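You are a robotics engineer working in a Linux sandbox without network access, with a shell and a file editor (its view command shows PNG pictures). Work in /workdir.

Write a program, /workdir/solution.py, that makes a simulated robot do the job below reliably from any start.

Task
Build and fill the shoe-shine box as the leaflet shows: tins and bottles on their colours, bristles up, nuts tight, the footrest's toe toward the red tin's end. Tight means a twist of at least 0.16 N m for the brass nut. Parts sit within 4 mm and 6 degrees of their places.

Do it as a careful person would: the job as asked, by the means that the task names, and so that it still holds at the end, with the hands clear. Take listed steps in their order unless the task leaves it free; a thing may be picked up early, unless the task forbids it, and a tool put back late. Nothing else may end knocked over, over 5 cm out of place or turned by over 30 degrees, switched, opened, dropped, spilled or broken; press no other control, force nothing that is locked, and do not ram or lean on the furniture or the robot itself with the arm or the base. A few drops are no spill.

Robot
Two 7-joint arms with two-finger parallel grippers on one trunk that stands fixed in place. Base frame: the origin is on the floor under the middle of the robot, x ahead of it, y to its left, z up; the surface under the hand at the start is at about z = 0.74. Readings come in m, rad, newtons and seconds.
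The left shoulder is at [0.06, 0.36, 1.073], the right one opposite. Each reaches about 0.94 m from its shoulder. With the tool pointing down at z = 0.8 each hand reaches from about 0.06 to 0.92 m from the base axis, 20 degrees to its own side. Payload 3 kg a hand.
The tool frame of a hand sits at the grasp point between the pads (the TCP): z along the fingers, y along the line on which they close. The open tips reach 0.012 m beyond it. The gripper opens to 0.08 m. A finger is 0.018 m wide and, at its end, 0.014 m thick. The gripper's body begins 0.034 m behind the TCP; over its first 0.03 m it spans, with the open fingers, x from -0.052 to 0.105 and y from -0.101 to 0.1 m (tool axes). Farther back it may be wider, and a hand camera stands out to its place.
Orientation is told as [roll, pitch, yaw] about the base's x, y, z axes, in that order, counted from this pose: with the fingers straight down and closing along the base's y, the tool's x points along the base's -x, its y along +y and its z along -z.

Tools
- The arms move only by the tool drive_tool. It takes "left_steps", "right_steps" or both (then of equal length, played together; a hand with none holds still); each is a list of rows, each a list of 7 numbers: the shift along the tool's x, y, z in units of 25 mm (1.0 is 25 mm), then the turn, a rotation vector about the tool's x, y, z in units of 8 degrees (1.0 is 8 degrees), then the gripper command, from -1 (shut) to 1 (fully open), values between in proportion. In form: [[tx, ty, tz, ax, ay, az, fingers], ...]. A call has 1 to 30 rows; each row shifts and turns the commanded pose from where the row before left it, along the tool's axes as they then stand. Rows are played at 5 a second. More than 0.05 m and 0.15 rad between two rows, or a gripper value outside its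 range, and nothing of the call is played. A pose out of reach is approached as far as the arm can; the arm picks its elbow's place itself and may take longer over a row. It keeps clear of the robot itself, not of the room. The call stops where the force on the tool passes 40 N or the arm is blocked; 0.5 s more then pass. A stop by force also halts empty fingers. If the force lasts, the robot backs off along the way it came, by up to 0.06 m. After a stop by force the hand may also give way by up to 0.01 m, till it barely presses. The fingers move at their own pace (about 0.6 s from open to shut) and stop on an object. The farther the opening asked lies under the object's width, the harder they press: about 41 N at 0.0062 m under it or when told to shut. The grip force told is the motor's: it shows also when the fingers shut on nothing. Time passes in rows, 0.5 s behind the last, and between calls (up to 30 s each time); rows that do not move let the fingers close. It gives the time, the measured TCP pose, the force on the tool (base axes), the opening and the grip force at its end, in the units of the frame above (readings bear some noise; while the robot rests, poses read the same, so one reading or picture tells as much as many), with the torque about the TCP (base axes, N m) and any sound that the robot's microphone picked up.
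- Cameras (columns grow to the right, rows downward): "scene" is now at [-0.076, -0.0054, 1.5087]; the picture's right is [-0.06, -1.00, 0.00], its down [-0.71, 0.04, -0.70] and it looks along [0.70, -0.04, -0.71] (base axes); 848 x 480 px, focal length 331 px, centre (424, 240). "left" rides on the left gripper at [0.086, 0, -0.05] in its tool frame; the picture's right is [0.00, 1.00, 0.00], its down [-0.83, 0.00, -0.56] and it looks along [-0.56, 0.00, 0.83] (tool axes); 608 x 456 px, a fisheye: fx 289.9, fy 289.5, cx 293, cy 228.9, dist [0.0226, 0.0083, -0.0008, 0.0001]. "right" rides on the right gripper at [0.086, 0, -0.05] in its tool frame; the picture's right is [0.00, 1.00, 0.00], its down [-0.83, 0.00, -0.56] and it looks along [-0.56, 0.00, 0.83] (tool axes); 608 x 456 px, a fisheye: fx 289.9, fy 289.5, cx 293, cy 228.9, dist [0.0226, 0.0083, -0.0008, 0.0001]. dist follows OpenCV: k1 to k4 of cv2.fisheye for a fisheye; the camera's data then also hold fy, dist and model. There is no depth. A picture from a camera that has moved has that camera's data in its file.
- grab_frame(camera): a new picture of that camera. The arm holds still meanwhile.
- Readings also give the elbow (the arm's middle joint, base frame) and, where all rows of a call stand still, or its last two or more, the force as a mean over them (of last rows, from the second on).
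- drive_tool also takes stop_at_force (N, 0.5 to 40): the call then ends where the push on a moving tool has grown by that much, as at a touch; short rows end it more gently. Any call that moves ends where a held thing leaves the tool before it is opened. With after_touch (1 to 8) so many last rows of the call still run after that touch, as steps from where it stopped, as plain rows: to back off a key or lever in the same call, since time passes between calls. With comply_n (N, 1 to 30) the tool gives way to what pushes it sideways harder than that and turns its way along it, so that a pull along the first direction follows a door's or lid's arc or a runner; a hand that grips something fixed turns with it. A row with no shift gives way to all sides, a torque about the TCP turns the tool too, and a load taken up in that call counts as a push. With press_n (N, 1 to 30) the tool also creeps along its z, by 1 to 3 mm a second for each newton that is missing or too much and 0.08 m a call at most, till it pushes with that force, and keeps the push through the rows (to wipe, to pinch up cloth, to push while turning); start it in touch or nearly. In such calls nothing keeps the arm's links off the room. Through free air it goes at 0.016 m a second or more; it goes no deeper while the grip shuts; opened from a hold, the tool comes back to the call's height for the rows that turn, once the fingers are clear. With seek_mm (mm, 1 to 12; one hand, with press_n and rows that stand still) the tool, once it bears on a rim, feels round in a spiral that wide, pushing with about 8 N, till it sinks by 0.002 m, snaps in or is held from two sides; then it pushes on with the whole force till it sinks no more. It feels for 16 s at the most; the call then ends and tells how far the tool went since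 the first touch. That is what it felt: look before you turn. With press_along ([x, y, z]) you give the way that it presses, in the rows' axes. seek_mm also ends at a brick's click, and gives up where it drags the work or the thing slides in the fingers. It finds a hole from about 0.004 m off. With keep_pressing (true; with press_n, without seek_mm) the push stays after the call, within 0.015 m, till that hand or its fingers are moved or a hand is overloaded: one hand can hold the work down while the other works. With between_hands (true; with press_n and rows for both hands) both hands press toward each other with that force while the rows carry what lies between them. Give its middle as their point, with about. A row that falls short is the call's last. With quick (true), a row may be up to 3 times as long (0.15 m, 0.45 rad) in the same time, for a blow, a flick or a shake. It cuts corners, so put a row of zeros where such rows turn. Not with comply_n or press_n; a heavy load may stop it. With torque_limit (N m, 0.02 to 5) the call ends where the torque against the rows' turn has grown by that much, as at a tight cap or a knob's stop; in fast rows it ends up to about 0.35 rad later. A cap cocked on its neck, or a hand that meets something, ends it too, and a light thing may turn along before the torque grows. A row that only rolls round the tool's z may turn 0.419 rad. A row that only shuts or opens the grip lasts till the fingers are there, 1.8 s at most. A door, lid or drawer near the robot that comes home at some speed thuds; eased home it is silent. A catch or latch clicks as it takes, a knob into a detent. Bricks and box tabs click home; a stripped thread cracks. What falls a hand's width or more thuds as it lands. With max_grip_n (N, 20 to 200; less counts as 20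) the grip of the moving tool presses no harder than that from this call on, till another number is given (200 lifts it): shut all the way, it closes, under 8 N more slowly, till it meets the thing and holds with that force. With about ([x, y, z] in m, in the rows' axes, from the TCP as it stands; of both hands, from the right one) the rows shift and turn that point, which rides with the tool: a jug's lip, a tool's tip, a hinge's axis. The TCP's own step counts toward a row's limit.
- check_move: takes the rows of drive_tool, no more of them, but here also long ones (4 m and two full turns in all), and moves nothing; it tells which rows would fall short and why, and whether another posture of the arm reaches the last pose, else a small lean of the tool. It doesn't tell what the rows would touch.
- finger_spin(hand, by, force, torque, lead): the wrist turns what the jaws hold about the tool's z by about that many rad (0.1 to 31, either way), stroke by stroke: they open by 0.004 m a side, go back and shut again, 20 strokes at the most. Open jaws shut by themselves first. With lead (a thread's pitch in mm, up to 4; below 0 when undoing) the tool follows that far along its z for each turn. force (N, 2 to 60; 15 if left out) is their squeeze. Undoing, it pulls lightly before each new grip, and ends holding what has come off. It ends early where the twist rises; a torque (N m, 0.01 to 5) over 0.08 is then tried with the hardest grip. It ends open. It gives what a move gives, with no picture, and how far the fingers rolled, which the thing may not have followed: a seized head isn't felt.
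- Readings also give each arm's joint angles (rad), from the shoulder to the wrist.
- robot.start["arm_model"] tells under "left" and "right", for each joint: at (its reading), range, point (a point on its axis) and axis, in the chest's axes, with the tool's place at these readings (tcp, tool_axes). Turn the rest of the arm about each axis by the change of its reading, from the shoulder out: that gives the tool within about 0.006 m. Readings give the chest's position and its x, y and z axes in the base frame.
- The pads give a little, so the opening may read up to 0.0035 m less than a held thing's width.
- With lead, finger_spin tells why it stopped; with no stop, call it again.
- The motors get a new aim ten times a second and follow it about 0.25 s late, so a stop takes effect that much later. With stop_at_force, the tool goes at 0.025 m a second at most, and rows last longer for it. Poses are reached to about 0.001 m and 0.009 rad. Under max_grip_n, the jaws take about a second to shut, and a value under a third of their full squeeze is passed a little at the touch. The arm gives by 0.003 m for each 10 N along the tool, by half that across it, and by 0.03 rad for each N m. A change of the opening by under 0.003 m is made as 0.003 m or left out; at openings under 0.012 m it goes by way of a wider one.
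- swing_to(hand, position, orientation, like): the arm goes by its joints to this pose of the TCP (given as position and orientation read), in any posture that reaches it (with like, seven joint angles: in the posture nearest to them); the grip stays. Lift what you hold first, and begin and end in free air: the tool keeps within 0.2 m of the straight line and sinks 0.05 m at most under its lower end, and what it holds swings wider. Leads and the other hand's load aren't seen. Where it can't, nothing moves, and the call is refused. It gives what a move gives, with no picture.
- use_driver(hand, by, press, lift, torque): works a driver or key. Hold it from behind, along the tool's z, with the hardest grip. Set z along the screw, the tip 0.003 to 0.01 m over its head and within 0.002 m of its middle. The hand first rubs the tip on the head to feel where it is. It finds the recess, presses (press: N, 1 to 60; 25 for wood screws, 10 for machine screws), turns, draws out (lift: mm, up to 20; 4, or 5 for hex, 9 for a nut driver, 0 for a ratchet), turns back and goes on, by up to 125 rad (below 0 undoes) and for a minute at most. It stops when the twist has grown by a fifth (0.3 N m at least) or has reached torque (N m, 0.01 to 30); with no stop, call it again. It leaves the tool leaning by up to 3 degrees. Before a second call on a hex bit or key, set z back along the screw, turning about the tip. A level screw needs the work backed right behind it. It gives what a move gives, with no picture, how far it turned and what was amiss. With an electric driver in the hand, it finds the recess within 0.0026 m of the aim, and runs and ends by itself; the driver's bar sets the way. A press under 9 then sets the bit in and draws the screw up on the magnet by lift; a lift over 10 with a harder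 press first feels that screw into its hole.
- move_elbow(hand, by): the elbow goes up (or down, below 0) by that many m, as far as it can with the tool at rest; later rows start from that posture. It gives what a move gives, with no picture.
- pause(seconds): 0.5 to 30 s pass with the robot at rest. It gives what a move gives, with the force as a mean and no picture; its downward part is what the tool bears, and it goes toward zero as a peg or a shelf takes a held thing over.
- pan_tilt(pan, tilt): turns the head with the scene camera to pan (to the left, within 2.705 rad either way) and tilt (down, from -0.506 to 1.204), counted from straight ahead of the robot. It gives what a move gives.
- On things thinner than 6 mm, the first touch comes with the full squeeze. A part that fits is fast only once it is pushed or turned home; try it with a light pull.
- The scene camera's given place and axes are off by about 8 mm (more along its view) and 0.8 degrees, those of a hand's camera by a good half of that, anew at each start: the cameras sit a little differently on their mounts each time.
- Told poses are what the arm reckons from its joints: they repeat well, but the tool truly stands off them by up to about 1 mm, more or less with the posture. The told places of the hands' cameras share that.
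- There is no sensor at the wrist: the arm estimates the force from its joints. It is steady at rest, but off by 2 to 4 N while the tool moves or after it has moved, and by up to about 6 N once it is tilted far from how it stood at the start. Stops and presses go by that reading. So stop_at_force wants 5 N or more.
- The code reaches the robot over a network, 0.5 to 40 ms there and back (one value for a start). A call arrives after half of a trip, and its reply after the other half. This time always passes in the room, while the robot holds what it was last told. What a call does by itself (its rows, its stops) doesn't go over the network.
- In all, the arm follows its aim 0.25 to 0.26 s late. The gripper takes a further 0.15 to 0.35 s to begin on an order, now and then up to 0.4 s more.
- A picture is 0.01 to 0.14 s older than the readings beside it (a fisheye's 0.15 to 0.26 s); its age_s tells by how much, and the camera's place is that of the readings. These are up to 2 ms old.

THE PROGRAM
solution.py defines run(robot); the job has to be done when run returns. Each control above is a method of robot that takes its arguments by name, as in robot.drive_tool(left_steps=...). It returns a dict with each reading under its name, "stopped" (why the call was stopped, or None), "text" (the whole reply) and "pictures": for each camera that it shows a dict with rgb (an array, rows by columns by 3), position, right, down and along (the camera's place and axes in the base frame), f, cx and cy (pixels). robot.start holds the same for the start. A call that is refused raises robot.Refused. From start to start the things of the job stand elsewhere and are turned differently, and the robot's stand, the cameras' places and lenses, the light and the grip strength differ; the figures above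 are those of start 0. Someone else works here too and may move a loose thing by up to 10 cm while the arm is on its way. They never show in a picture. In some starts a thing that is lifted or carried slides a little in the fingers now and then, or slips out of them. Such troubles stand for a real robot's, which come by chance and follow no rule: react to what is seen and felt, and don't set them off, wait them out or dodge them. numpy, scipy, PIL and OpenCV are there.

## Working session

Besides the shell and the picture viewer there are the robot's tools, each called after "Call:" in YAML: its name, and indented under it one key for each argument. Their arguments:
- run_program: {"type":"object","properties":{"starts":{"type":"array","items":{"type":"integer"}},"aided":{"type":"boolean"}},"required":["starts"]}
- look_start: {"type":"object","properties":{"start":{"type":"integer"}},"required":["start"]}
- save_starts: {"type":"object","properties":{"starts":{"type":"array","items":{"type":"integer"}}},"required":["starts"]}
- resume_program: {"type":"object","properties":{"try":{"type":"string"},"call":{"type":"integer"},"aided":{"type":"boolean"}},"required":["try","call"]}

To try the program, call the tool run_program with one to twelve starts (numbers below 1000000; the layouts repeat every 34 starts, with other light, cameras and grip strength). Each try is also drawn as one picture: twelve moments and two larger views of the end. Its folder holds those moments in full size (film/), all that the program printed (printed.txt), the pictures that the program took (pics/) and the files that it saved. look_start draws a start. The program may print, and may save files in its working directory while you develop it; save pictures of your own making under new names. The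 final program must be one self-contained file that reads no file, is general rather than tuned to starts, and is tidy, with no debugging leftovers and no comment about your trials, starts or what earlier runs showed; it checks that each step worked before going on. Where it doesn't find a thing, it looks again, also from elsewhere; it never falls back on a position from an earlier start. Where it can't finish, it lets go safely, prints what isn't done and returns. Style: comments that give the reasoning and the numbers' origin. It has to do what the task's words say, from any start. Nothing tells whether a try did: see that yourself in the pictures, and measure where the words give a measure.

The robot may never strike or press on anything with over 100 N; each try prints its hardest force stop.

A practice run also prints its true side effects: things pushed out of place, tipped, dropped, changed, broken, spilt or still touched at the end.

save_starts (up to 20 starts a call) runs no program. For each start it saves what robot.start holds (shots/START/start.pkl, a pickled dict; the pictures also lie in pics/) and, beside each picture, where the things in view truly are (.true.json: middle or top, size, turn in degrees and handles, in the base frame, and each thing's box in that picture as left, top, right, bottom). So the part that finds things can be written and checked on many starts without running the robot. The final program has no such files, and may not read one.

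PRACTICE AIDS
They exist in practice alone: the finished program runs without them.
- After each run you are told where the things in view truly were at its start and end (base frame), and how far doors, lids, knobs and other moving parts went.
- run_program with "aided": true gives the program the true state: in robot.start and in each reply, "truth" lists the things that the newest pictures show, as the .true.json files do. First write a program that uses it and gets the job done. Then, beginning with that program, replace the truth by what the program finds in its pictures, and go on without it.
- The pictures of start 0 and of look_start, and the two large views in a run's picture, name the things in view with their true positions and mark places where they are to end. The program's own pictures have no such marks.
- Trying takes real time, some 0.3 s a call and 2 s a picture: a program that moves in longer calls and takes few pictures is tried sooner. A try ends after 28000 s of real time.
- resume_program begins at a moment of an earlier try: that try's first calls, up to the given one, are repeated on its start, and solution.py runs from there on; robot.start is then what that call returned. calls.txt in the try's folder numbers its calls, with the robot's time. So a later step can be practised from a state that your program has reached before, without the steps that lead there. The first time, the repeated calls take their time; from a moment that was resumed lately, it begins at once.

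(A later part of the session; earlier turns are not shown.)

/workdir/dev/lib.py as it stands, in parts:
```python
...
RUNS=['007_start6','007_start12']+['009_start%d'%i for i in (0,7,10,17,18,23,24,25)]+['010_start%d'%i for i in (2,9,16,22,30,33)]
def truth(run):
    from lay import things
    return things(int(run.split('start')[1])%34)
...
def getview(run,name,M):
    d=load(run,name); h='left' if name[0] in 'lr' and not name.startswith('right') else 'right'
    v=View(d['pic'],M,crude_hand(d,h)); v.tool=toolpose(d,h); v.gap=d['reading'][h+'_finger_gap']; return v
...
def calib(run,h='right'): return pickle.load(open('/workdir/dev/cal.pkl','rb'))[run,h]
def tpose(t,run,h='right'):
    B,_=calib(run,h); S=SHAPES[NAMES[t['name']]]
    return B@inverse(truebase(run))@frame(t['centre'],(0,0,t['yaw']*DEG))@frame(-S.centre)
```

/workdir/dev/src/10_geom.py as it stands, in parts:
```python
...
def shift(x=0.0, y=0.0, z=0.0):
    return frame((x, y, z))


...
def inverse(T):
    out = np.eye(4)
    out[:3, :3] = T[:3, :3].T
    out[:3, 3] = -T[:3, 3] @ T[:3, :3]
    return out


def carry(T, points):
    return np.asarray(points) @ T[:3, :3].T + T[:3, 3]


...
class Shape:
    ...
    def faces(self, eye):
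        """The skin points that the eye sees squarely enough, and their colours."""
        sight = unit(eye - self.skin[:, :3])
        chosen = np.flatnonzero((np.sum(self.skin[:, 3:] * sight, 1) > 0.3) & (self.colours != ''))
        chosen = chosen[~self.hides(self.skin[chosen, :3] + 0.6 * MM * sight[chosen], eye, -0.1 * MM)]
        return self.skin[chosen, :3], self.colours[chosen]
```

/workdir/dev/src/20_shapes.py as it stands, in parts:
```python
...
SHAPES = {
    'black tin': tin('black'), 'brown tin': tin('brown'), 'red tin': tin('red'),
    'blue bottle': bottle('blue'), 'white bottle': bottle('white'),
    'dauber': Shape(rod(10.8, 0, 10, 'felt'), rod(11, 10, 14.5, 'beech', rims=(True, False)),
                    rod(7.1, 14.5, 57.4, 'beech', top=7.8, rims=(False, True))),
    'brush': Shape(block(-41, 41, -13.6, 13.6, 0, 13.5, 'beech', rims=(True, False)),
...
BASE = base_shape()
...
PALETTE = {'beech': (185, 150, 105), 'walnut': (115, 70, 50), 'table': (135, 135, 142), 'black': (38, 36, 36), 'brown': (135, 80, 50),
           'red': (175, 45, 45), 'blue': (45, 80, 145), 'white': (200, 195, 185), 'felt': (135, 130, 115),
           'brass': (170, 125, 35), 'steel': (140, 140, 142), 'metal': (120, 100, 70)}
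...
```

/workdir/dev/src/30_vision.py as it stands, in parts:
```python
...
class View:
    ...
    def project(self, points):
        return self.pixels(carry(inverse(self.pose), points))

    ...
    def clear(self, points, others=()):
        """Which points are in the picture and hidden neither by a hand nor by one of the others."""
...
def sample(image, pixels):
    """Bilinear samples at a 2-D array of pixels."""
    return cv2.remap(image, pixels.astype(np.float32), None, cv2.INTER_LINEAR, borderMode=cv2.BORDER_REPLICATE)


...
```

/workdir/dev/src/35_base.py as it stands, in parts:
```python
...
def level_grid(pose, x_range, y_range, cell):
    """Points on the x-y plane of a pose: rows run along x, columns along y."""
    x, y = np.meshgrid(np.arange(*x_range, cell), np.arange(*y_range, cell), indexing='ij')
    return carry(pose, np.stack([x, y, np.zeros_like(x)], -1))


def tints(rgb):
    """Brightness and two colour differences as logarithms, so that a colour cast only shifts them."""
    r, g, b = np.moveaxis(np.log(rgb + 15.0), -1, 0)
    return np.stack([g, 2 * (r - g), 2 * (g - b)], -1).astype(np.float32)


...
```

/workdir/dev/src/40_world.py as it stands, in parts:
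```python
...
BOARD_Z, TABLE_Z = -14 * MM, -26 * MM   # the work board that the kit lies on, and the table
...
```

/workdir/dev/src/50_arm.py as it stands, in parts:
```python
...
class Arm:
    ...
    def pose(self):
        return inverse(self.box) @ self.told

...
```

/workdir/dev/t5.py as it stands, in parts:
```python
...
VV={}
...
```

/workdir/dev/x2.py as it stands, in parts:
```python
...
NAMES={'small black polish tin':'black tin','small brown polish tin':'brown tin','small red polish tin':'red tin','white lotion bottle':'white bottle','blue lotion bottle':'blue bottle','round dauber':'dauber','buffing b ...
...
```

```bash
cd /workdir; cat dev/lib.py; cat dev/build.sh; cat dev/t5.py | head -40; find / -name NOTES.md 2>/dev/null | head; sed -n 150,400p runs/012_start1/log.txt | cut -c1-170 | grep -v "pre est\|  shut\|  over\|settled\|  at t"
```

```text
import glob, os, pickle, sys, time
for _f in sorted(glob.glob('/workdir/dev/src/[0-8]*.py')):
    exec(compile(open(_f).read(), _f, 'exec'))
from vis0 import load, sheet
from explib import rot_of
np.set_printoptions(suppress=True, linewidth=200, precision=3)
def overlay(view, items, zoom=3, crop=None, others=(), gamma=0.7, size=None):
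    pts=[Sighting(view,s,T,others,3) for s,T in items]
    allp=np.vstack([p.pixels for p in pts])
    if crop is None:
        if len(allp)==0: return np.zeros((10,10,3),np.uint8)
        lo=allp.min(0)-12; hi=allp.max(0)+12
    else: lo,hi=np.array(crop[:2],float),np.array(crop[2:],float)
    if size:
        c=(lo+hi)/2; zoom=min(size[0]/(hi-lo)[0],size[1]/(hi-lo)[1]); lo=c-np.array(size)/zoom/2; hi=c+np.array(size)/zoom/2
    w,h=np.round((hi-lo)*zoom).astype(int)
    A=np.array([[zoom,0,-lo[0]*zoom],[0,zoom,-lo[1]*zoom]])
    im=cv2.warpAffine(view.rgb,A,(int(w),int(h)),flags=cv2.INTER_CUBIC)
    im=(255*(np.clip(im,0,255)/255)**gamma).astype(np.uint8)
    for p in pts:
        for q,s in zip(p.pixels,p.silhouette):
            cv2.circle(im,tuple(np.round((q-lo)*zoom*16).astype(int).tolist()),20,(0,255,0) if s else (0,255,255),-1,cv2.LINE_AA,4)
    return im
def d6(d): return frame(d[:3],d[3:6])

def shapefit(build, par, free, obs, blur=(2,1.5,1.1,0.8,0.7,0.7), psd=2.0, verbose=True, maxpts=None):
    """obs: list of dict(view, key, T, others); blocks: obs with the same key share a pose nudge (sd given), same mkey share a mount nudge"""
    global spread, SKIN_STEP, circle
    sp0, ss0, ci0 = spread, SKIN_STEP, circle
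    SKIN_STEP=1.0
    rec=[]
    def sp_rec(a,b,step):
        o=sp0(a,b,step); rec.append(len(o)); return o
    def ci_rec(r,x=0.,y=0.):
        o=ci0(r,x,y); rec.append(len(o)); return o
    def sp_play(a,b,step):
        n=next(it); return a+(b-a)*((np.arange(n)+.5)/n)[:,None]
    def ci_play(r,x=0.,y=0.):
        n=next(it); an=np.arange(n)*2*np.pi/n; return np.c_[np.cos(an),np.sin(an)]*r*(1+(np.pi/n)**2/3)+(x,y)
    par=dict(par); p0=dict(par)
    keys={}
    for o in obs:
        for k in ('key','mkey'):
            if o.get(k) is not None: keys.setdefault(o[k],len(keys))
    nf=len(free); N=nf+6*len(keys); acc=np.zeros(N); sd=np.full(N,float(psd))
    for o in obs:
        if o.get('key') is not None: i=nf+6*keys[o['key']]; sd[i:i+6]=o['sd']
        if o.get('mkey') is not None: i=nf+6*keys[o['mkey']]; sd[i:i+6]=o['msd']
    for near in blur:
        rec.clear(); spread,circle=sp_rec,ci_rec; S=build(**par); D=[]
        for k in free:
            it=iter(rec); spread,circle=sp_play,ci_play
            D.append((build(**{**par,k:par[k]+0.01}).edges[:,:3]-S.edges[:,:3])/0.01)
        spread,circle=sp0,ci0
        look={}
        for i,e in enumerate(S.edges): look[e[:3].tobytes()]=i
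        Js=[];O=[];C=[];W=[]
        for o in obs:
            v=o['view']; s=Sighting(v,S,o['T'],o.get('others',()),round(2.5*near+1))
            if len(s.points)==0: continue
            idx=np.array([look[p.tobytes()] for p in s.points]); L=inverse(v.pose)@o['T']
            J=np.zeros((len(idx),N),np.float32)
            for j in range(nf): J[:,j]=np.sum((v.pixels(carry(L,s.points+D[j][idx]*0.01))-s.pixels)*s.normals,1)/0.01
            for j,e in enumerate(np.eye(6)*1e-5):
                if o.get('key') is not None: J[:,nf+6*keys[o['key']]+j]=s.moved(inverse(v.pose)@nudged(o['T'],e[:3],e[3:]))/1e-5
                if o.get('mkey') is not None: J[:,nf+6*keys[o['mkey']]+j]=s.moved(inverse(d6(e))@L)/1e-5
            Js.append(J*sd.astype(np.float32));O.append(s.offsets);C.append(s.clarity);W.append(s.weights)
        import scipy.sparse as sps
        J=sps.vstack([sps.csr_matrix(j) for j in Js]).astype(float).tocsr();O=np.vstack(O);C=np.vstack(C);W=np.concatenate(W); ch=np.zeros(N)
        for _ in range(15):
            m=O-(J@ch)[:,None]; pull=C*np.exp(-.5*(m/near)**2); pull*=(W/(pull.sum(1)+.25))[:,None]
            A=(J.T@J.multiply((pull.sum(1)/(4*near**2))[:,None])).toarray()+np.eye(N)
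            ch=np.linalg.solve(A,J.T@(pull*O).sum(1)/(4*near**2)-acc)
        acc+=ch; d=ch*sd
        for j,k in enumerate(free): par[k]+=d[j]
        done=set()
        for o in obs:
            if o.get('key') is not None and id(o['T']) not in done:
                done.add(id(o['T'])); e=d[nf+6*keys[o['key']]:][:6]; o['T'][:]=nudged(o['T'],e[:3],e[3:])
            if o.get('mkey') is not None and id(o['view'].mount) not in done:
                done.add(id(o['view'].mount)); o['view'].mount[:]=o['view'].mount@d6(d[nf+6*keys[o['mkey']]:][:6])
    err=np.sqrt(np.diag(np.linalg.inv(A)))*sd
    SKIN_STEP=ss0
    if verbose:
        print('support',np.average((C*np.exp(-.5*m**2)).max(1),weights=W).round(3),' '.join(f'{k}={par[k]:.2f}({err[j]:.2f})' for j,k in enumerate(free)))
    return par
def toolpose(d,h): 
    T=np.eye(4); T[:3,:3]=rot_of(d['reading'][h+'_orientation']); T[:3,3]=d['reading'][h+'_position']; return T
def crude_hand(d,h):
    g=d['reading'][h+'_finger_gap']*500
    return [(Shape(block(-11,11,g-1,g+18,-12,13),block(-11,11,g+3,g+27,-36,-10),block(-11,11,-g+1,-g-18,-12,13),block(-11,11,-g-3,-g-27,-36,-10),block(-24,24,-103,103,-105,-32)),toolpose(d,h))]
RUNS=['007_start6','007_start12']+['009_start%d'%i for i in (0,7,10,17,18,23,24,25)]+['010_start%d'%i for i in (2,9,16,22,30,33)]
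def truth(run):
    from lay import things
    return things(int(run.split('start')[1])%34)
def truebase(run):
    c=[t for t in truth(run) if t['name']=='bridge board'][0]['centre']; return shift(c[0]+.16,c[1],.766)
def getview(run,name,M):
    d=load(run,name); h='left' if name[0] in 'lr' and not name.startswith('right') else 'right'
    v=View(d['pic'],M,crude_hand(d,h)); v.tool=toolpose(d,h); v.gap=d['reading'][h+'_finger_gap']; return v
NAMES={'small black polish tin':'black tin','small brown polish tin':'brown tin','small red polish tin':'red tin','white lotion bottle':'white bottle','blue lotion bottle':'blue bottle','round dauber':'dauber','buffing brush':'brush','bridge board':'bridge','cast footrest':'footrest','brass nut':'nut','pale divider':'divider','side board':'side board','end board':'end board'}
def calib(run,h='right'): return pickle.load(open('/workdir/dev/cal.pkl','rb'))[run,h]
def tpose(t,run,h='right'):
    B,_=calib(run,h); S=SHAPES[NAMES[t['name']]]
    return B@inverse(truebase(run))@frame(t['centre'],(0,0,t['yaw']*DEG))@frame(-S.centre)
#!/bin/bash
# build.sh [extra files appended]
cd /workdir/dev
python3 - "$@" <<'PY'
import sys,glob
parts=[open(f).read().strip('\n') for f in sorted(glob.glob('src/[0-8]*.py'))+sys.argv[1:]]
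open('/workdir/solution.py','w').write('\n\n\n'.join(parts)+'\n')
PY
python3 -m py_compile /workdir/solution.py; wc -l /workdir/solution.py
from lib import *
VV={}
for run in RUNS:
    B,M=calib(run); VV[run,'right']=[getview(run,n,M) for n in ('s0','s1','s2','s3','right_c0','right_c2')]
    B,M=calib(run,'left'); VV[run,'left']=[getview(run,n,M) for n in ('r0','r1','left_c0','left_c1','left_c2')]
VV['007_start6','right']+=[getview('008_start6','g%d'%i,calib('007_start6')[1]) for i in range(12)]
def gather(names,h='right'):
    obs=[]
    for run in RUNS:
        for k,t in enumerate(truth(run)):
            if NAMES[t['name']] in names and t['tilt']==0:
                T=tpose(t,run,h)
                oth=[(SHAPES[NAMES[u['name']]],tpose(u,run,h)) for u in truth(run) if u['centre']!=t['centre'] and u['tilt']==0 and np.linalg.norm(np.subtract(u['centre'],t['centre']))<0.2]
                obs+=[dict(view=v,T=T,key=(run,k),sd=[.001,.001,.0002,1e-4,1e-4,.01],others=oth,run=run) for v in VV[run,h]]
    return obs
def show(S,obs,n=4):
    o=sorted(obs,key=lambda o:-Sighting(o['view'],S,o['T'],o['others'],2).weights.sum()*.2/np.linalg.norm(o['view'].pose[:3,3]-o['T'][:3,3]))[:n]
    return [overlay(q['view'],[(S,q['T'])],size=(470,400)) for q in o]
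if __name__=='__main__':
    ims=[]
    for names,build,par in (
     (('black tin','red tin','brown tin'),lambda r0,r1,z1,z2:Shape(rod(r0,0,z1),rod(r1,z1,z2)),dict(r0=25,r1=26,z1=13,z2=22)),
     (('white bottle','blue bottle'),lambda r0,z0,z1,r1,z2,r2,z3:Shape(rod(r0,z0,z1),rod(r0,z1,z2,top=r1,rims=(False,False)),rod(r2,z2,z3)),dict(r0=14,z0=0.5,z1=53,r1=10,z2=61,r2=10.5,z3=77.5)),
     (('dauber',),lambda r0,z0,z1,r1,z2,r2,r3,z3:Shape(rod(r0,z0,z1),rod(r1,z1,z2),rod(r2,z2,z3,top=r3)),dict(r0=11,z0=1,z1=9,r1=10.5,z2=20,r2=7,r3=7.3,z3=57)),
     (('brush',),lambda a,b,z0,z1,c,d,e,f,z2:Shape(block(-a,a,-b,b,z0,z1),Solid(oblong(-c,c,-d,d),oblong(-e,e,-f,f),z1,z2)),dict(a=40,b=13.5,z0=1,z1=14,c=36,d=10,e=38,f=11.5,z2=32)),
     (('nut',),lambda r0,z0,r1,z1,r2:Shape(rod(r0,0,z0),rod(r1,z0,z1),disc(r2,z1)),dict(r0=8,z0=5,r1=13,z1=16,r2=3))):
        obs=gather(names); print(names,len(obs))
        par=shapefit(build,par,list(par),obs,blur=(1.2,.9,.7,.6,.5,.5))
        ims+=show(build(**par),obs)
    sheet('/tmp/a.png',ims)
/workdir/NOTES.md
  reg [-2.14 -0.95  0.2 ] [-0.26  0.06  0.1 ] 0.30
  inhand [ 0.12  0.72 -0.82] [0.21 0.07 0.05] sd [0.16 0.12 0.87] [0.16 0.46 0.11] 0.58
   hover est-true [1.57 1.15 0.64]
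  touch t=382.7 err [ 0.14 -0.02 42.5 ] [-0.3  -0.15  0.17] F [-1.2, -0.4, -0.5] gap 0.0054 27.0 stopped in row 6 (right hand): the force on the tool changed by as much a
  reg [-2.42 -1.21  0.1 ] [-0.18  0.04  0.04] 0.28
  seek t=387.7 err [-0.5   0.16 27.81] [-3.36 -0.53  0.12] F [-1.0, 0.4, 2.0] gap 0.0054 27.3 stopped in row 5 (right hand): it sank and bears again, or is held from two 
{'stopped': 'stopped in row 5 (right hand): it sank and bears again, or is held from two sides; the commanded pose is now the measured one', 'time': 387.7, "right joints 
  down t=389.1 err [-0.    0.36 27.71] [-3.36 -0.54  0.3 ] F [-0.6, 0.1, 0.5] gap 0.0054 26.3 stopped in row 5 (right hand): the force on the tool changed by as much as w
  reg [-2.52 -0.66  0.56] [-0.35  0.05  0.17] 0.31
  done [-0.66 -1.05 26.3 ] [-3.6  -0.44  0.31] 0.32
   done est-true [1.17 5.27 4.26]
== side board left 1.1 [-45.   0.  38.] lean 10
  reg [ 0.32 -0.05  0.59] [-0.08  0.    0.24] 0.30
  fit [ 2.23  1.58  0.39  1.21  1.14 -5.04] 0.56
  reg [-0.5  -0.9  -0.02] [ 0.04 -0.02 -0.19] 0.23
  inhand [-0.1   0.67  0.47] [ 0.24 -0.4   0.03] sd [0.24 0.14 0.58] [0.23 0.3  0.13] 0.43
   hover est-true [ 0.94  1.72 -0.29]
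  touch t=431.3 err [-0.11 -0.51 41.83] [-0.45 -0.1   0.08] F [0.3, -1.3, 1.6] gap 0.0054 26.7 stopped in row 7 (left hand): the force on the tool changed by as much as w
  reg [-0.6  -0.83 -0.3 ] [-0.07 -0.07 -0.08] 0.21
  seek t=437.4 err [-0.83 -1.36 13.51] [-6.25  0.19  0.47] F [-3.1, 1.7, 1.4] gap 0.0054 27.0 stopped in row 5 (left hand): it sank and bears again, or is held from two s
{'stopped': 'stopped in row 5 (left hand): it sank and bears again, or is held from two sides; the commanded pose is now the measured one', 'time': 437.4, "left joints al
  down t=438.7 err [-0.63 -1.26 13.41] [-6.25  0.19  0.47] F [-1.1, 1.3, 0.8] gap 0.0054 26.4 stopped in row 4 (left hand): the force on the tool changed by as much as wa
  reg [-0.54 -1.38 -1.01] [-0.16 -0.08 -0.22] 0.22
  done [-0.62 -5.28 18.78] [-6.25  0.22  0.7 ] 0.39
   done est-true [ 0.44  2.01 -4.34]
== end board left 0.4 [-15.   0. 106.] lean 10
  reg [-1.78 -1.84  0.49] [-0.07 -0.09 -0.15] 0.38
  fit [ 2.78  1.88 -0.15  0.88  0.19  1.72] 0.52
  reg [-2.81 -1.08 -1.65] [-0.08  0.26  0.28] 0.32
  inhand [0.47 0.57 0.31] [ 0.53 -0.06 -0.03] sd [0.34 0.1  0.34] [0.12 0.26 0.13] 0.55
   hover est-true [0.81 0.63 1.69]
  touch t=468.9 err [ 0.18 -0.65 44.51] [-0.12 -0.28  0.21] F [-1.8, 0.5, -1.4] gap 0.0119 27.2 stopped in row 5 (left hand): the force on the tool changed by as much as 
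  reg [-2.38 -0.65 -1.28] [-0.13  0.2   0.4 ] 0.29
  seek t=475.2 err [-8.62 -2.37 22.86] [-0.27 -6.98  0.4 ] F [-1.1, 0.5, 1.3] gap 0.0119 27.1 stopped in row 5 (left hand): it sank and bears again, or is held from two s
{'stopped': 'stopped in row 5 (left hand): it sank and bears again, or is held from two sides; the commanded pose is now the measured one', 'time': 475.2, "left joints al
  down t=476.9 err [-10.    -3.03  18.75] [-0.25 -7.39  0.63] F [-2.4, -0.2, 0.9] gap 0.0119 27.3 stopped in row 6 (left hand): the force on the tool changed by as much a
  reg [-1.64 -2.22 -1.74] [-0.06  0.29  0.18] 0.29
  done [ 3.55 -2.45 20.49] [-0.52 -7.67 -0.46] 0.33
   done est-true [-4.66  1.21 -1.13]
== end board left 0.2 [ 30.   0. 106.] lean 0
  reg [-1.26 -1.75  1.05] [-0.04 -0.02 -0.25] 0.35
  fit [ 1.68  1.99 -0.39  1.74  0.85  3.12] 0.56
  reg [-2.71  0.02  2.67] [-0.17  0.08  0.06] 0.35
  inhand [-0.18  0.63  0.59] [0.28 0.19 0.02] sd [0.47 0.13 0.39] [0.32 0.41 0.1 ] 0.47
   hover est-true [ 1.99 -0.37 -3.44]
  touch t=512.4 err [-0.09 -0.92 37.25] [-0.47 -0.28 -0.26] F [-1.1, -1.3, 0.4] gap 0.0119 27.5 stopped in row 8 (left hand): the force on the tool changed by as much as 
  reg [-0.07 -1.66  0.51] [-0.07 -0.03 -0.15] 0.31
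  seek t=533.4 err [-3.22  0.76 -0.79] [ 1.09 -0.01 -1.25] F [4.7, 5.3, 8.4] gap 0.0119 27.3 
{'stopped': None, 'time': 533.4, "left joints allow a turn about the tool's z of": [4.538, -2.094], 'the left tool went since the first touch': [-0.0011, -0.0003, -0.0009
  down t=534.1 err [-3.32  0.76 -0.79] [ 1.09 -0.01 -1.25] F [4.5, 5.3, 9.8] gap 0.0119 26.9 
  reg [-1.25 -0.2  -1.73] [-0.13 -0.03 -0.06] 0.30
  done [-2.57  3.17  1.03] [ 0.85  0.26 -0.67] 0.49
   done est-true [0.74 1.14 0.02]
bridge NO PLAN
== nut right 0.0 [ 0.  0. 15.] lean 0
  reg [0.06 0.05 0.25] [ 0. -0.  0.] 0.12
  fit [-0.55 -1.06 -0.74  0.01  0.2  -0.  ] 0.63
  reg [1.24 0.49 0.12] [-0.05 -0.02 -0.27] 0.25
  inhand [-1.13  0.66  1.32] [-0.04 -0.5   0.  ] sd [0.96 0.19 0.65] [0.48 1.23 0.5 ] 0.53
   hover est-true [-1.85 -0.43 -0.86]
  ref end board [ 0.01  0.39 -0.03] [-0.   -0.01  0.05] 0.12
  ref end board [-0.6  -0.28 -0.89] [ 0.06 -0.29  0.05] 0.32
  touch t=575.7 err [ 0.2  -0.63 11.23] [0.17 0.09 0.02] F [0.0, -2.4, -0.9] gap 0.0263 27.0 
  spin t=597.4 err [-1.18 -1.53  9.03] [ 0.01  0.16 49.53] F [0.5, 0.1, -0.3] gap 0.0 0.0 the grip shut on nothing
time: 597.4

{'stopped': 'the grip shut on nothing', 'time': 597.4, 'heard': 'thud', 'fingers rolled': 2.269, 'strokes': 2}
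  reg [-3.53  1.11  0.  ] [ 0.02  0.15 -0.08] 0.25
   spun est-true [ 67.15  29.57 162.14]
  spin t=600.5 err [ 3.26 -2.02  9.15] [-0.12  0.03 49.34] F [0.6, 0.1, -0.4] gap 0.0 0.1 the jaws are shut, and hold nothing
time: 600.5

{'stopped': 'the jaws are shut, and hold nothing', 'time': 600.5, 'fingers rolled': 0.0, 'strokes': 0}
  reg [-3.74  1.07 -0.04] [ 0.02  0.14 -0.08] 0.25
   spun est-true [ 67.15  29.57 162.14]
  spin t=603.6 err [ 3.49 -1.96  9.19] [-0.13  0.05 49.33] F [0.3, 0.0, -0.5] gap 0.0 0.2 the jaws are shut, and hold nothing
time: 603.6

{'stopped': 'the jaws are shut, and hold nothing', 'time': 603.6, 'fingers rolled': 0.0, 'strokes': 0}
  reg [-2.96  0.87  0.18] [0.01 0.13 0.03] 0.25
   spun est-true [ 67.15  29.57 162.14]
  reg [-4.04  1.28  0.27] [-0.    0.1  -0.14] 0.26
  done [-0.13  0.06 -0.01] [ -0.    -0.01 -15.  ] 0.01
   done est-true [ 67.    29.31 137.99]
== nut right 0.3 [ 0.  0. 15.] lean 0
  reg [-0.02  0.22  0.54] [ 0.  0. -0.] 0.36
  fit [-0.51 -1.4  -0.8   0.02 -0.08 -0.  ] 0.63
  reg [-0.89  1.06 -0.14] [-0.    0.04 -0.18] 0.28
  inhand [-1.45  0.26  1.53] [0.02 0.09 0.  ] sd [0.95 0.21 0.63] [0.48 0.97 0.5 ] 0.56
   hover est-true [-0.04 -1.69  0.52]
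  ref end board [0. 0. 0.] [0. 0. 0.] 0.00
  ref end board [ 0.36 -1.04  0.07] [-0.15 -0.15  0.15] 0.58
  touch t=642.5 err [-0.25  0.34 10.72] [ 0.01  0.06 -0.01] F [-1.1, -0.1, -2.0] gap 0.0252 26.8 
  spin t=705.8 err [ 0.16 -0.06 10.22] [   0.39    0.98 -170.69] F [1.7, -2.4, 0.9] gap 0.0403 0.0 
time: 705.8

{'stopped': None, 'time': 705.8, 'fingers rolled': 18.675, 'strokes': 7}
  reg [-2.25  0.03 -1.96] [ 0.12 -0.1  -0.38] 0.30
   spun est-true [ 0.96  0.31 20.52]
  spin t=768.9 err [ 0.48  1.31 11.33] [   0.25    1.38 -161.15] F [0.9, -1.5, -1.0] gap 0.0392 0.1 
time: 768.9

{'stopped': None, 'time': 768.9, 'fingers rolled': 15.533, 'strokes': 6}
  reg [-1.74 -0.15 -2.25] [ 0.09 -0.09 -0.35] 0.28
   spun est-true [ 1.96  0.31 22.52]
  spin t=839.0 err [ 1.25  0.74 11.22] [  0.47   0.83 -63.61] F [0.7, -0.4, -0.2] gap 0.0389 0.1 the twist at the wrist rose to the torque asked for
time: 839.0

{'stopped': 'the twist at the wrist rose to the torque asked for', 'time': 839.0, 'fingers rolled': 11.851, 'strokes': 7}
  reg [-2.39  0.13 -1.3 ] [ 0.01  0.02 -0.06] 0.27
   spun est-true [ 0.96  0.31 23.52]
  reg [-0.91  1.02  0.42] [-0.    0.02 -0.26] 0.23
  done [-0.42  0.07  0.19] [  0.09  -0.02 -89.99] 0.49
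   done est-true [-0.66 -0.94 -0.81]
== footrest right 0.0 [ 0.  0. 21.] lean 0
  reg [0.44 0.2  0.19] [-0.02  0.01 -0.  ] 0.27
  fit [ 0.09 -0.63 -1.33 -2.19 -0.83 -5.85] 0.42
  reg [-1.4   1.34  0.14] [0.02 0.01 0.05] 0.13
  inhand [0.14 0.32 0.02] [-0.3   0.14  0.07] sd [0.09 0.12 0.11] [0.37 0.18 0.14] 0.44
   hover est-true [ 0.34 -2.02 -0.79]
  touch t=873.2 err [ 0.45 -0.09  5.51] [-0.13 -0.11 -0.08] F [0.7, -0.5, -1.8] gap 0.05 26.9 
  down t=874.5 err [ 0.67 -0.07 -2.69] [-0.13 -0.11  0.03] F [0.8, -1.0, -2.5] gap 0.05 26.9 
  reg [-2.57  1.32 -0.29] [-0.01  0.02  0.09] 0.17
  done [ 1.11 -0.25 -3.28] [-0.11 -0.06 -0.34] 0.09
   done est-true [  0.09   0.07 110.42]
```

View /workdir/runs/012_start11/film.png

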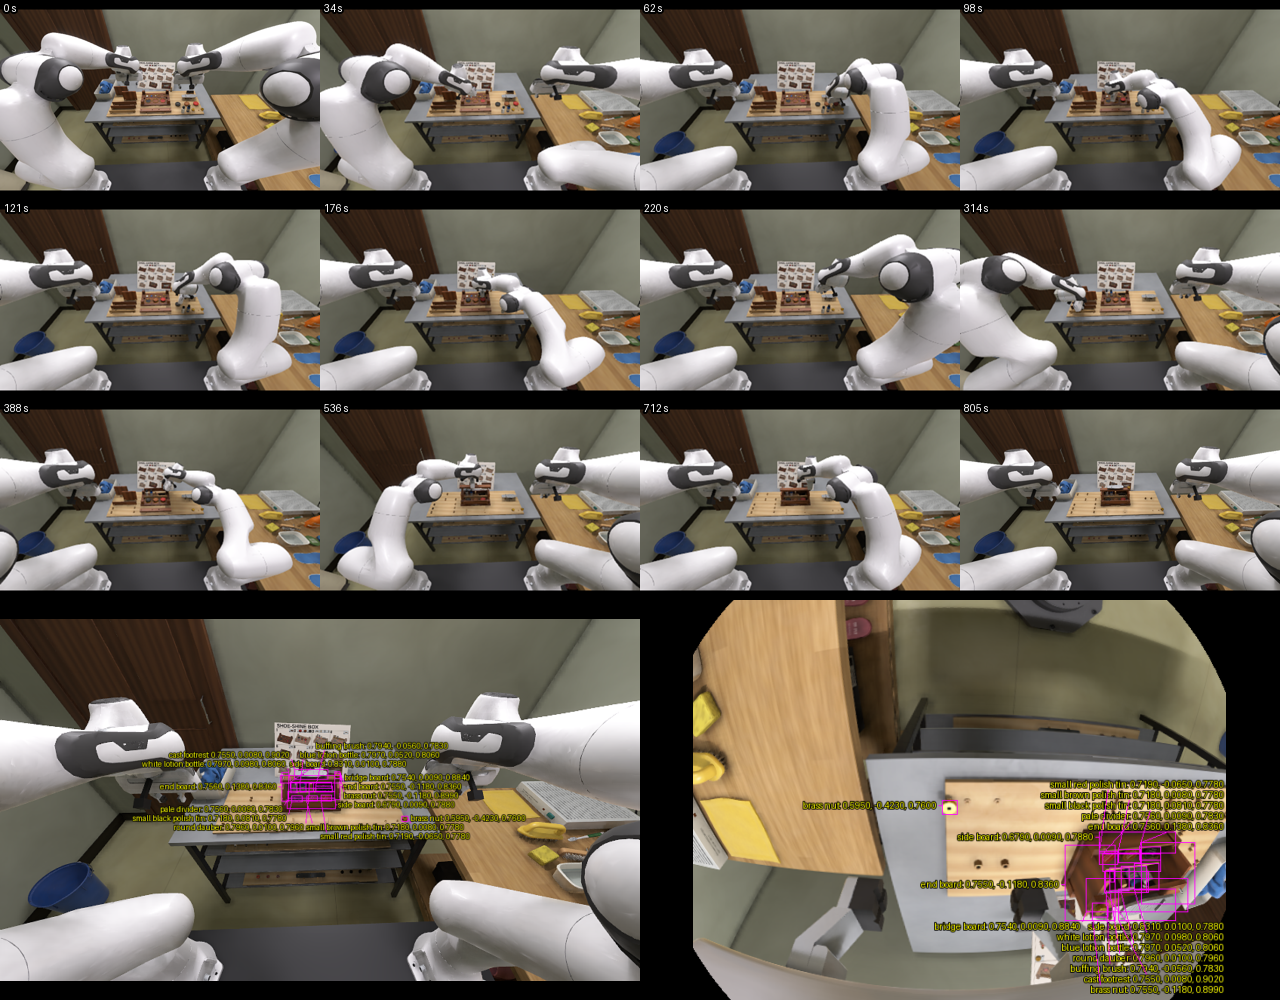

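```bash
cd /workdir/dev; cat > t11.py <<'E'
from lib import *
ims=[]
for run in ('009_start7','010_start16','009_start23'):
    B,M=calib(run)
    for n in ('s0','s2'):
        ims.append(getview(run,n,M).rgb.astype(np.uint8))
im=np.vstack([np.hstack(ims[i:i+2]) for i in (0,2,4)])
cv2.imwrite('/tmp/a.png',im[...,::-1])
E
python3 t11.py; ls ../runs/012_start11 | grep -v pkl; cat ../runs/012_start11/printed.txt | head; grep -n "def sheet" -A12 vis0.py; grep -n "def load" -A8 vis0.py; cat lay.py
```

```text
calls.txt
film
film.png
log.txt
pics
printed.txt
solution.py
49:def sheet(out,ims,c=None):
50-    ims=list(ims)
51-    n=len(ims); c=c or (1 if n==1 else (2 if n<=4 else (3 if n<=9 else 4)))
52-    h=max(i.shape[0] for i in ims); w=max(i.shape[1] for i in ims)
53-    W=np.zeros((h*((n+c-1)//c),w*c,3),np.uint8)
54-    for k,i in enumerate(ims): W[k//c*h:k//c*h+i.shape[0],k%c*w:k%c*w+i.shape[1]]=i if i.ndim==3 else i[...,None]
55-    cv2.imwrite(out,W[...,::-1])
37:def load(run,i):
38-    return pickle.load(open(f'/workdir/runs/{run}/snap_{str(i).zfill(3) if str(i).isdigit() else i}.pkl','rb'))
39-def gridlines(im,a0,da,b0,db,step,la=1000):
40-    """a along columns, b along rows; ticks each step"""
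41-    im=np.ascontiguousarray(im); h,w=im.shape[:2]; ov=im.copy()
42-    for (v0,dv,n,ax) in ((a0,da,w,0),(b0,db,h,1)):
43-        lo,hi=sorted((v0,v0+dv*n))
44-        for k in range(int(np.ceil(lo/step)),int(np.floor(hi/step))+1):
45-            p=int(round((k*step-v0)/dv))
import json,pickle,numpy as np
def things(i):
    T={}
    for c in ['scene','left','right']:
        for t in json.load(open(f'/workdir/shots/{i}/pics/000_{c}.true.json'))['things']:
            T[(t['name'],tuple(t['centre']))]=t
    return list(T.values())
if __name__=='__main__':
    import matplotlib
```

View /tmp/a.png

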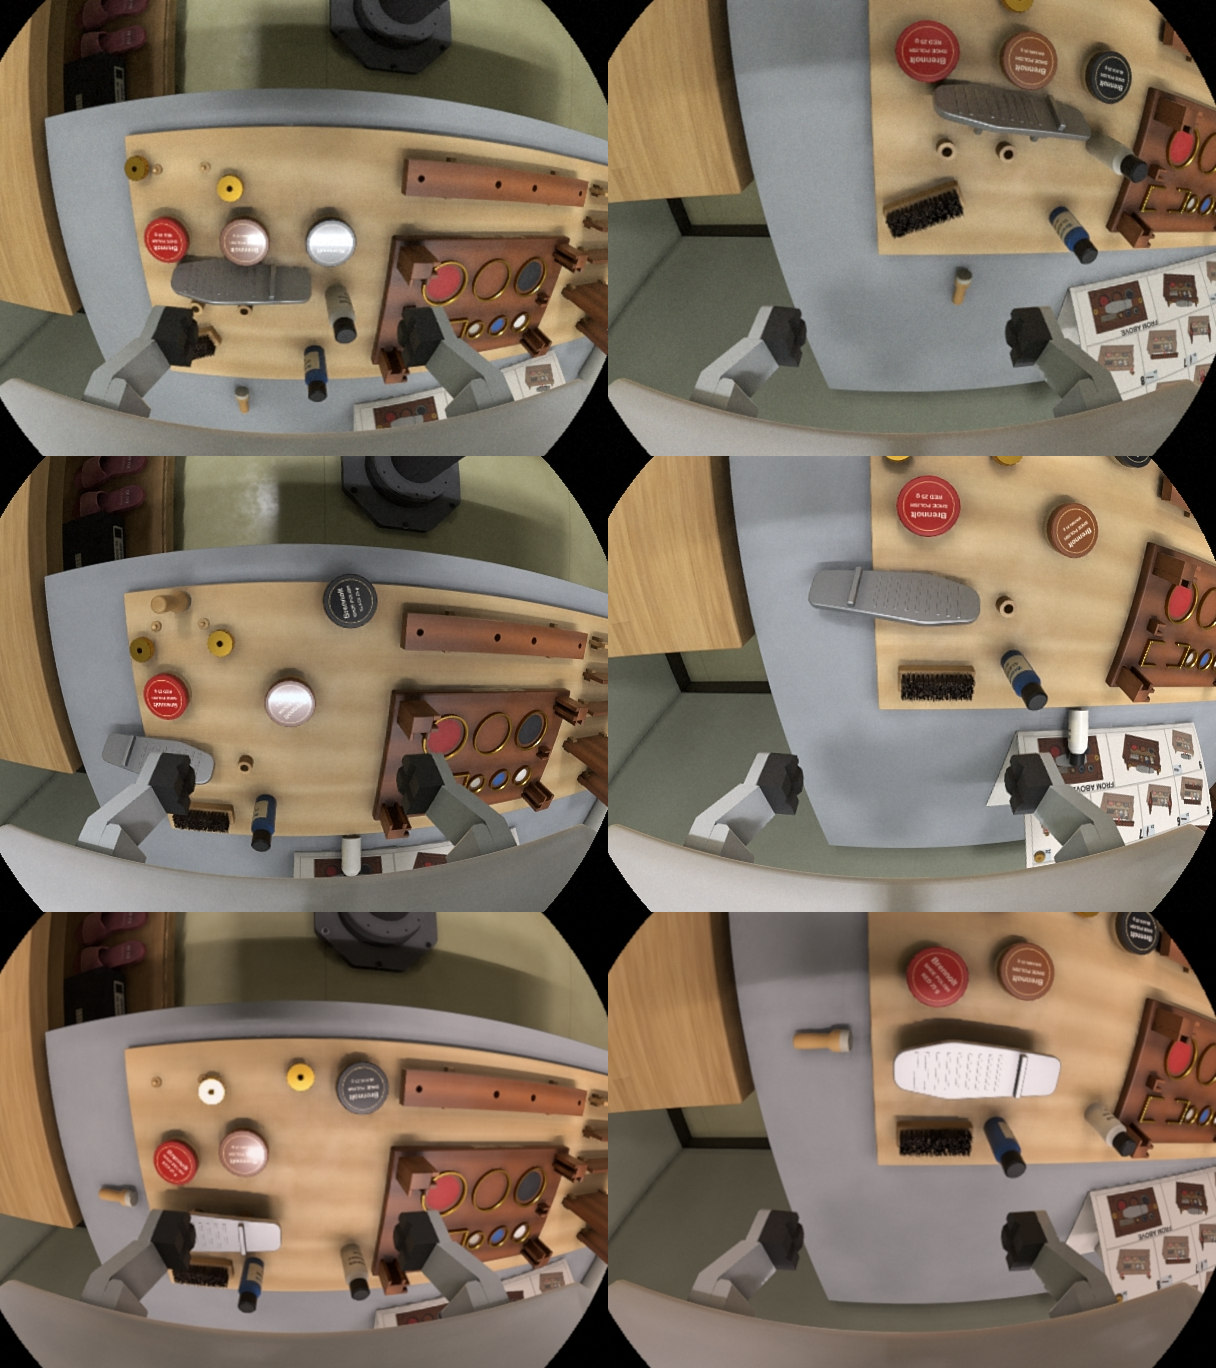

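```bash
cd /workdir/dev; cat > t12.py <<'E'
from t5 import *
import collections
D=collections.defaultdict(list); 
for run in RUNS:
  for h in ('right','left'):
    B,M=calib(run,h); V=VV[run,h][:6]
    items=[(SHAPES[NAMES[t['name']]],tpose(t,run,h),NAMES[t['name']]) for t in truth(run) if t['tilt']==0]+[(BASE,B,'base')]
    oth=[(s,T) for s,T,_ in items]
    g=level_grid(B@shift(z=BOARD_Z),(-.195,.125),(-.43,.43),.008).reshape(-1,3)
    meds=[];allb=[]
    for v in V:
        c=v.clear(g,oth); px=sample(v.smooth,v.project(g[c])[None])[0]; meds.append(np.median(px,0)); allb.append(px)
    ref=np.median(np.vstack(allb),0)
    if h=='right': print(run,ref.round(),[int(m[1]) for m in meds],[round(float(m[0]/m[2]),2) for m in meds])
    gain=np.array(PALETTE['beech'])/ref
    D['board'].append(np.vstack(allb)[::20]*gain)
    g=level_grid(B@shift(z=TABLE_Z),(-.24,.25),(-.56,-.45),.008).reshape(-1,3)
    for v in V:
        c=v.clear(g,oth)
        if c.any(): D['table'].append(sample(v.smooth,v.project(g[c])[None])[0][::5]*gain)
        for S,T,k in items:
            if np.linalg.norm(T[:3,3]-v.pose[:3,3])>.42: continue
            p,col=S.faces(carry(inverse(T),v.pose[:3,3])); p=carry(T,p)
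            c=v.clear(p,[o for o in oth if o[1] is not T])
            if c.any():
                px=sample(v.smooth,v.project(p[c])[None])[0]*gain
                for cc in set(col[c]): D[k.split()[-1]+':'+cc].append(px[col[c]==cc][::(8 if cc=='walnut' else 1)])
D={k:np.vstack(v) for k,v in D.items()}; pickle.dump(D,open('cols.pkl','wb'))
import matplotlib; matplotlib.use('Agg'); import matplotlib.pyplot as plt
ks=sorted(D); f,ax=plt.subplots(6,8,figsize=(20,14))
for i,k in enumerate(ks):
    d=D[k][np.random.permutation(len(D[k]))[:2500]]; t=tints(d); c=np.clip(d/255,0,1)
    a=ax.flat[2*i]; a.scatter(t[:,1],t[:,2],c=c,s=3); a.set_xlim(-.5,2.8); a.set_ylim(-1.5,3); a.set_title(k); a.set_facecolor((.8,1,.9))
    a=ax.flat[2*i+1]; a.scatter(t[:,1]+t[:,2],t[:,0],c=c,s=3); a.set_xlim(-2,3.8); a.set_ylim(2.7,6.2); a.set_facecolor((.8,1,.9))
plt.tight_layout(); plt.savefig('/tmp/a.png',dpi=70)
E
python3 t12.py
```

```text
007_start6 [151. 122.  88.] [111, 128, 125, 121, 119, 130] [1.72, 1.74, 1.7, 1.69, 1.74, 1.75]
007_start12 [192. 159. 116.] [153, 163, 163, 166, 160, 149] [1.65, 1.63, 1.62, 1.63, 1.68, 1.7]
009_start0 [171. 143. 109.] [142, 147, 151, 141, 138, 141] [1.58, 1.56, 1.57, 1.56, 1.58, 1.58]
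009_start7 [168. 144. 104.] [148, 139, 148, 140, 140, 147] [1.62, 1.63, 1.6, 1.62, 1.62, 1.62]
009_start10 [181. 153. 114.] [151, 161, 148, 145, 157, 155] [1.59, 1.59, 1.57, 1.58, 1.62, 1.61]
009_start17 [196. 162. 126.] [161, 165, 167, 168, 155, 157] [1.55, 1.54, 1.52, 1.53, 1.57, 1.57]
009_start18 [175. 151. 118.] [160, 147, 154, 153, 147, 145] [1.48, 1.46, 1.45, 1.47, 1.49, 1.51]
009_start23 [190. 149. 108.] [149, 162, 151, 153, 141, 142] [1.77, 1.73, 1.73, 1.76, 1.78, 1.79]
009_start24 [169. 139. 100.] [140, 131, 139, 138, 152, 137] [1.71, 1.7, 1.69, 1.68, 1.71, 1.71]
009_start25 [172. 140. 101.] [141, 143, 148, 137, 133, 139] [1.71, 1.67, 1.67, 1.72, 1.74, 1.74]
010_start2 [166. 137. 104.] [136, 136, 147, 124, 135, 149] [1.61, 1.6, 1.56, 1.61, 1.63, 1.61]
010_start9 [146. 114.  75.] [114, 118, 109, 109, 118, 114] [1.95, 1.91, 1.91, 1.93, 1.95, 1.97]
010_start16 [180. 153. 114.] [140, 159, 166, 152, 155, 159] [1.59, 1.54, 1.58, 1.58, 1.61, 1.61]
010_start22 [154. 129.  90.] [137, 128, 129, 118, 131, 125] [1.7, 1.66, 1.68, 1.7, 1.72, 1.73]
010_start30 [229. 184. 125.] [180, 193, 196, 175, 184, 178] [1.83, 1.81, 1.8, 1.83, 1.85, 1.87]
010_start33 [192. 154. 114.] [152, 155, 138, 157, 165, 155] [1.69, 1.68, 1.66, 1.67, 1.7, 1.7]Traceback (most recent call last):
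  File "/workdir/dev/t12.py", line 29, in <module>
    import matplotlib; matplotlib.use('Agg'); import matplotlib.pyplot as plt
    ^^^^^^^^^^^^^^^^^
ModuleNotFoundError: No module named 'matplotlib'
```

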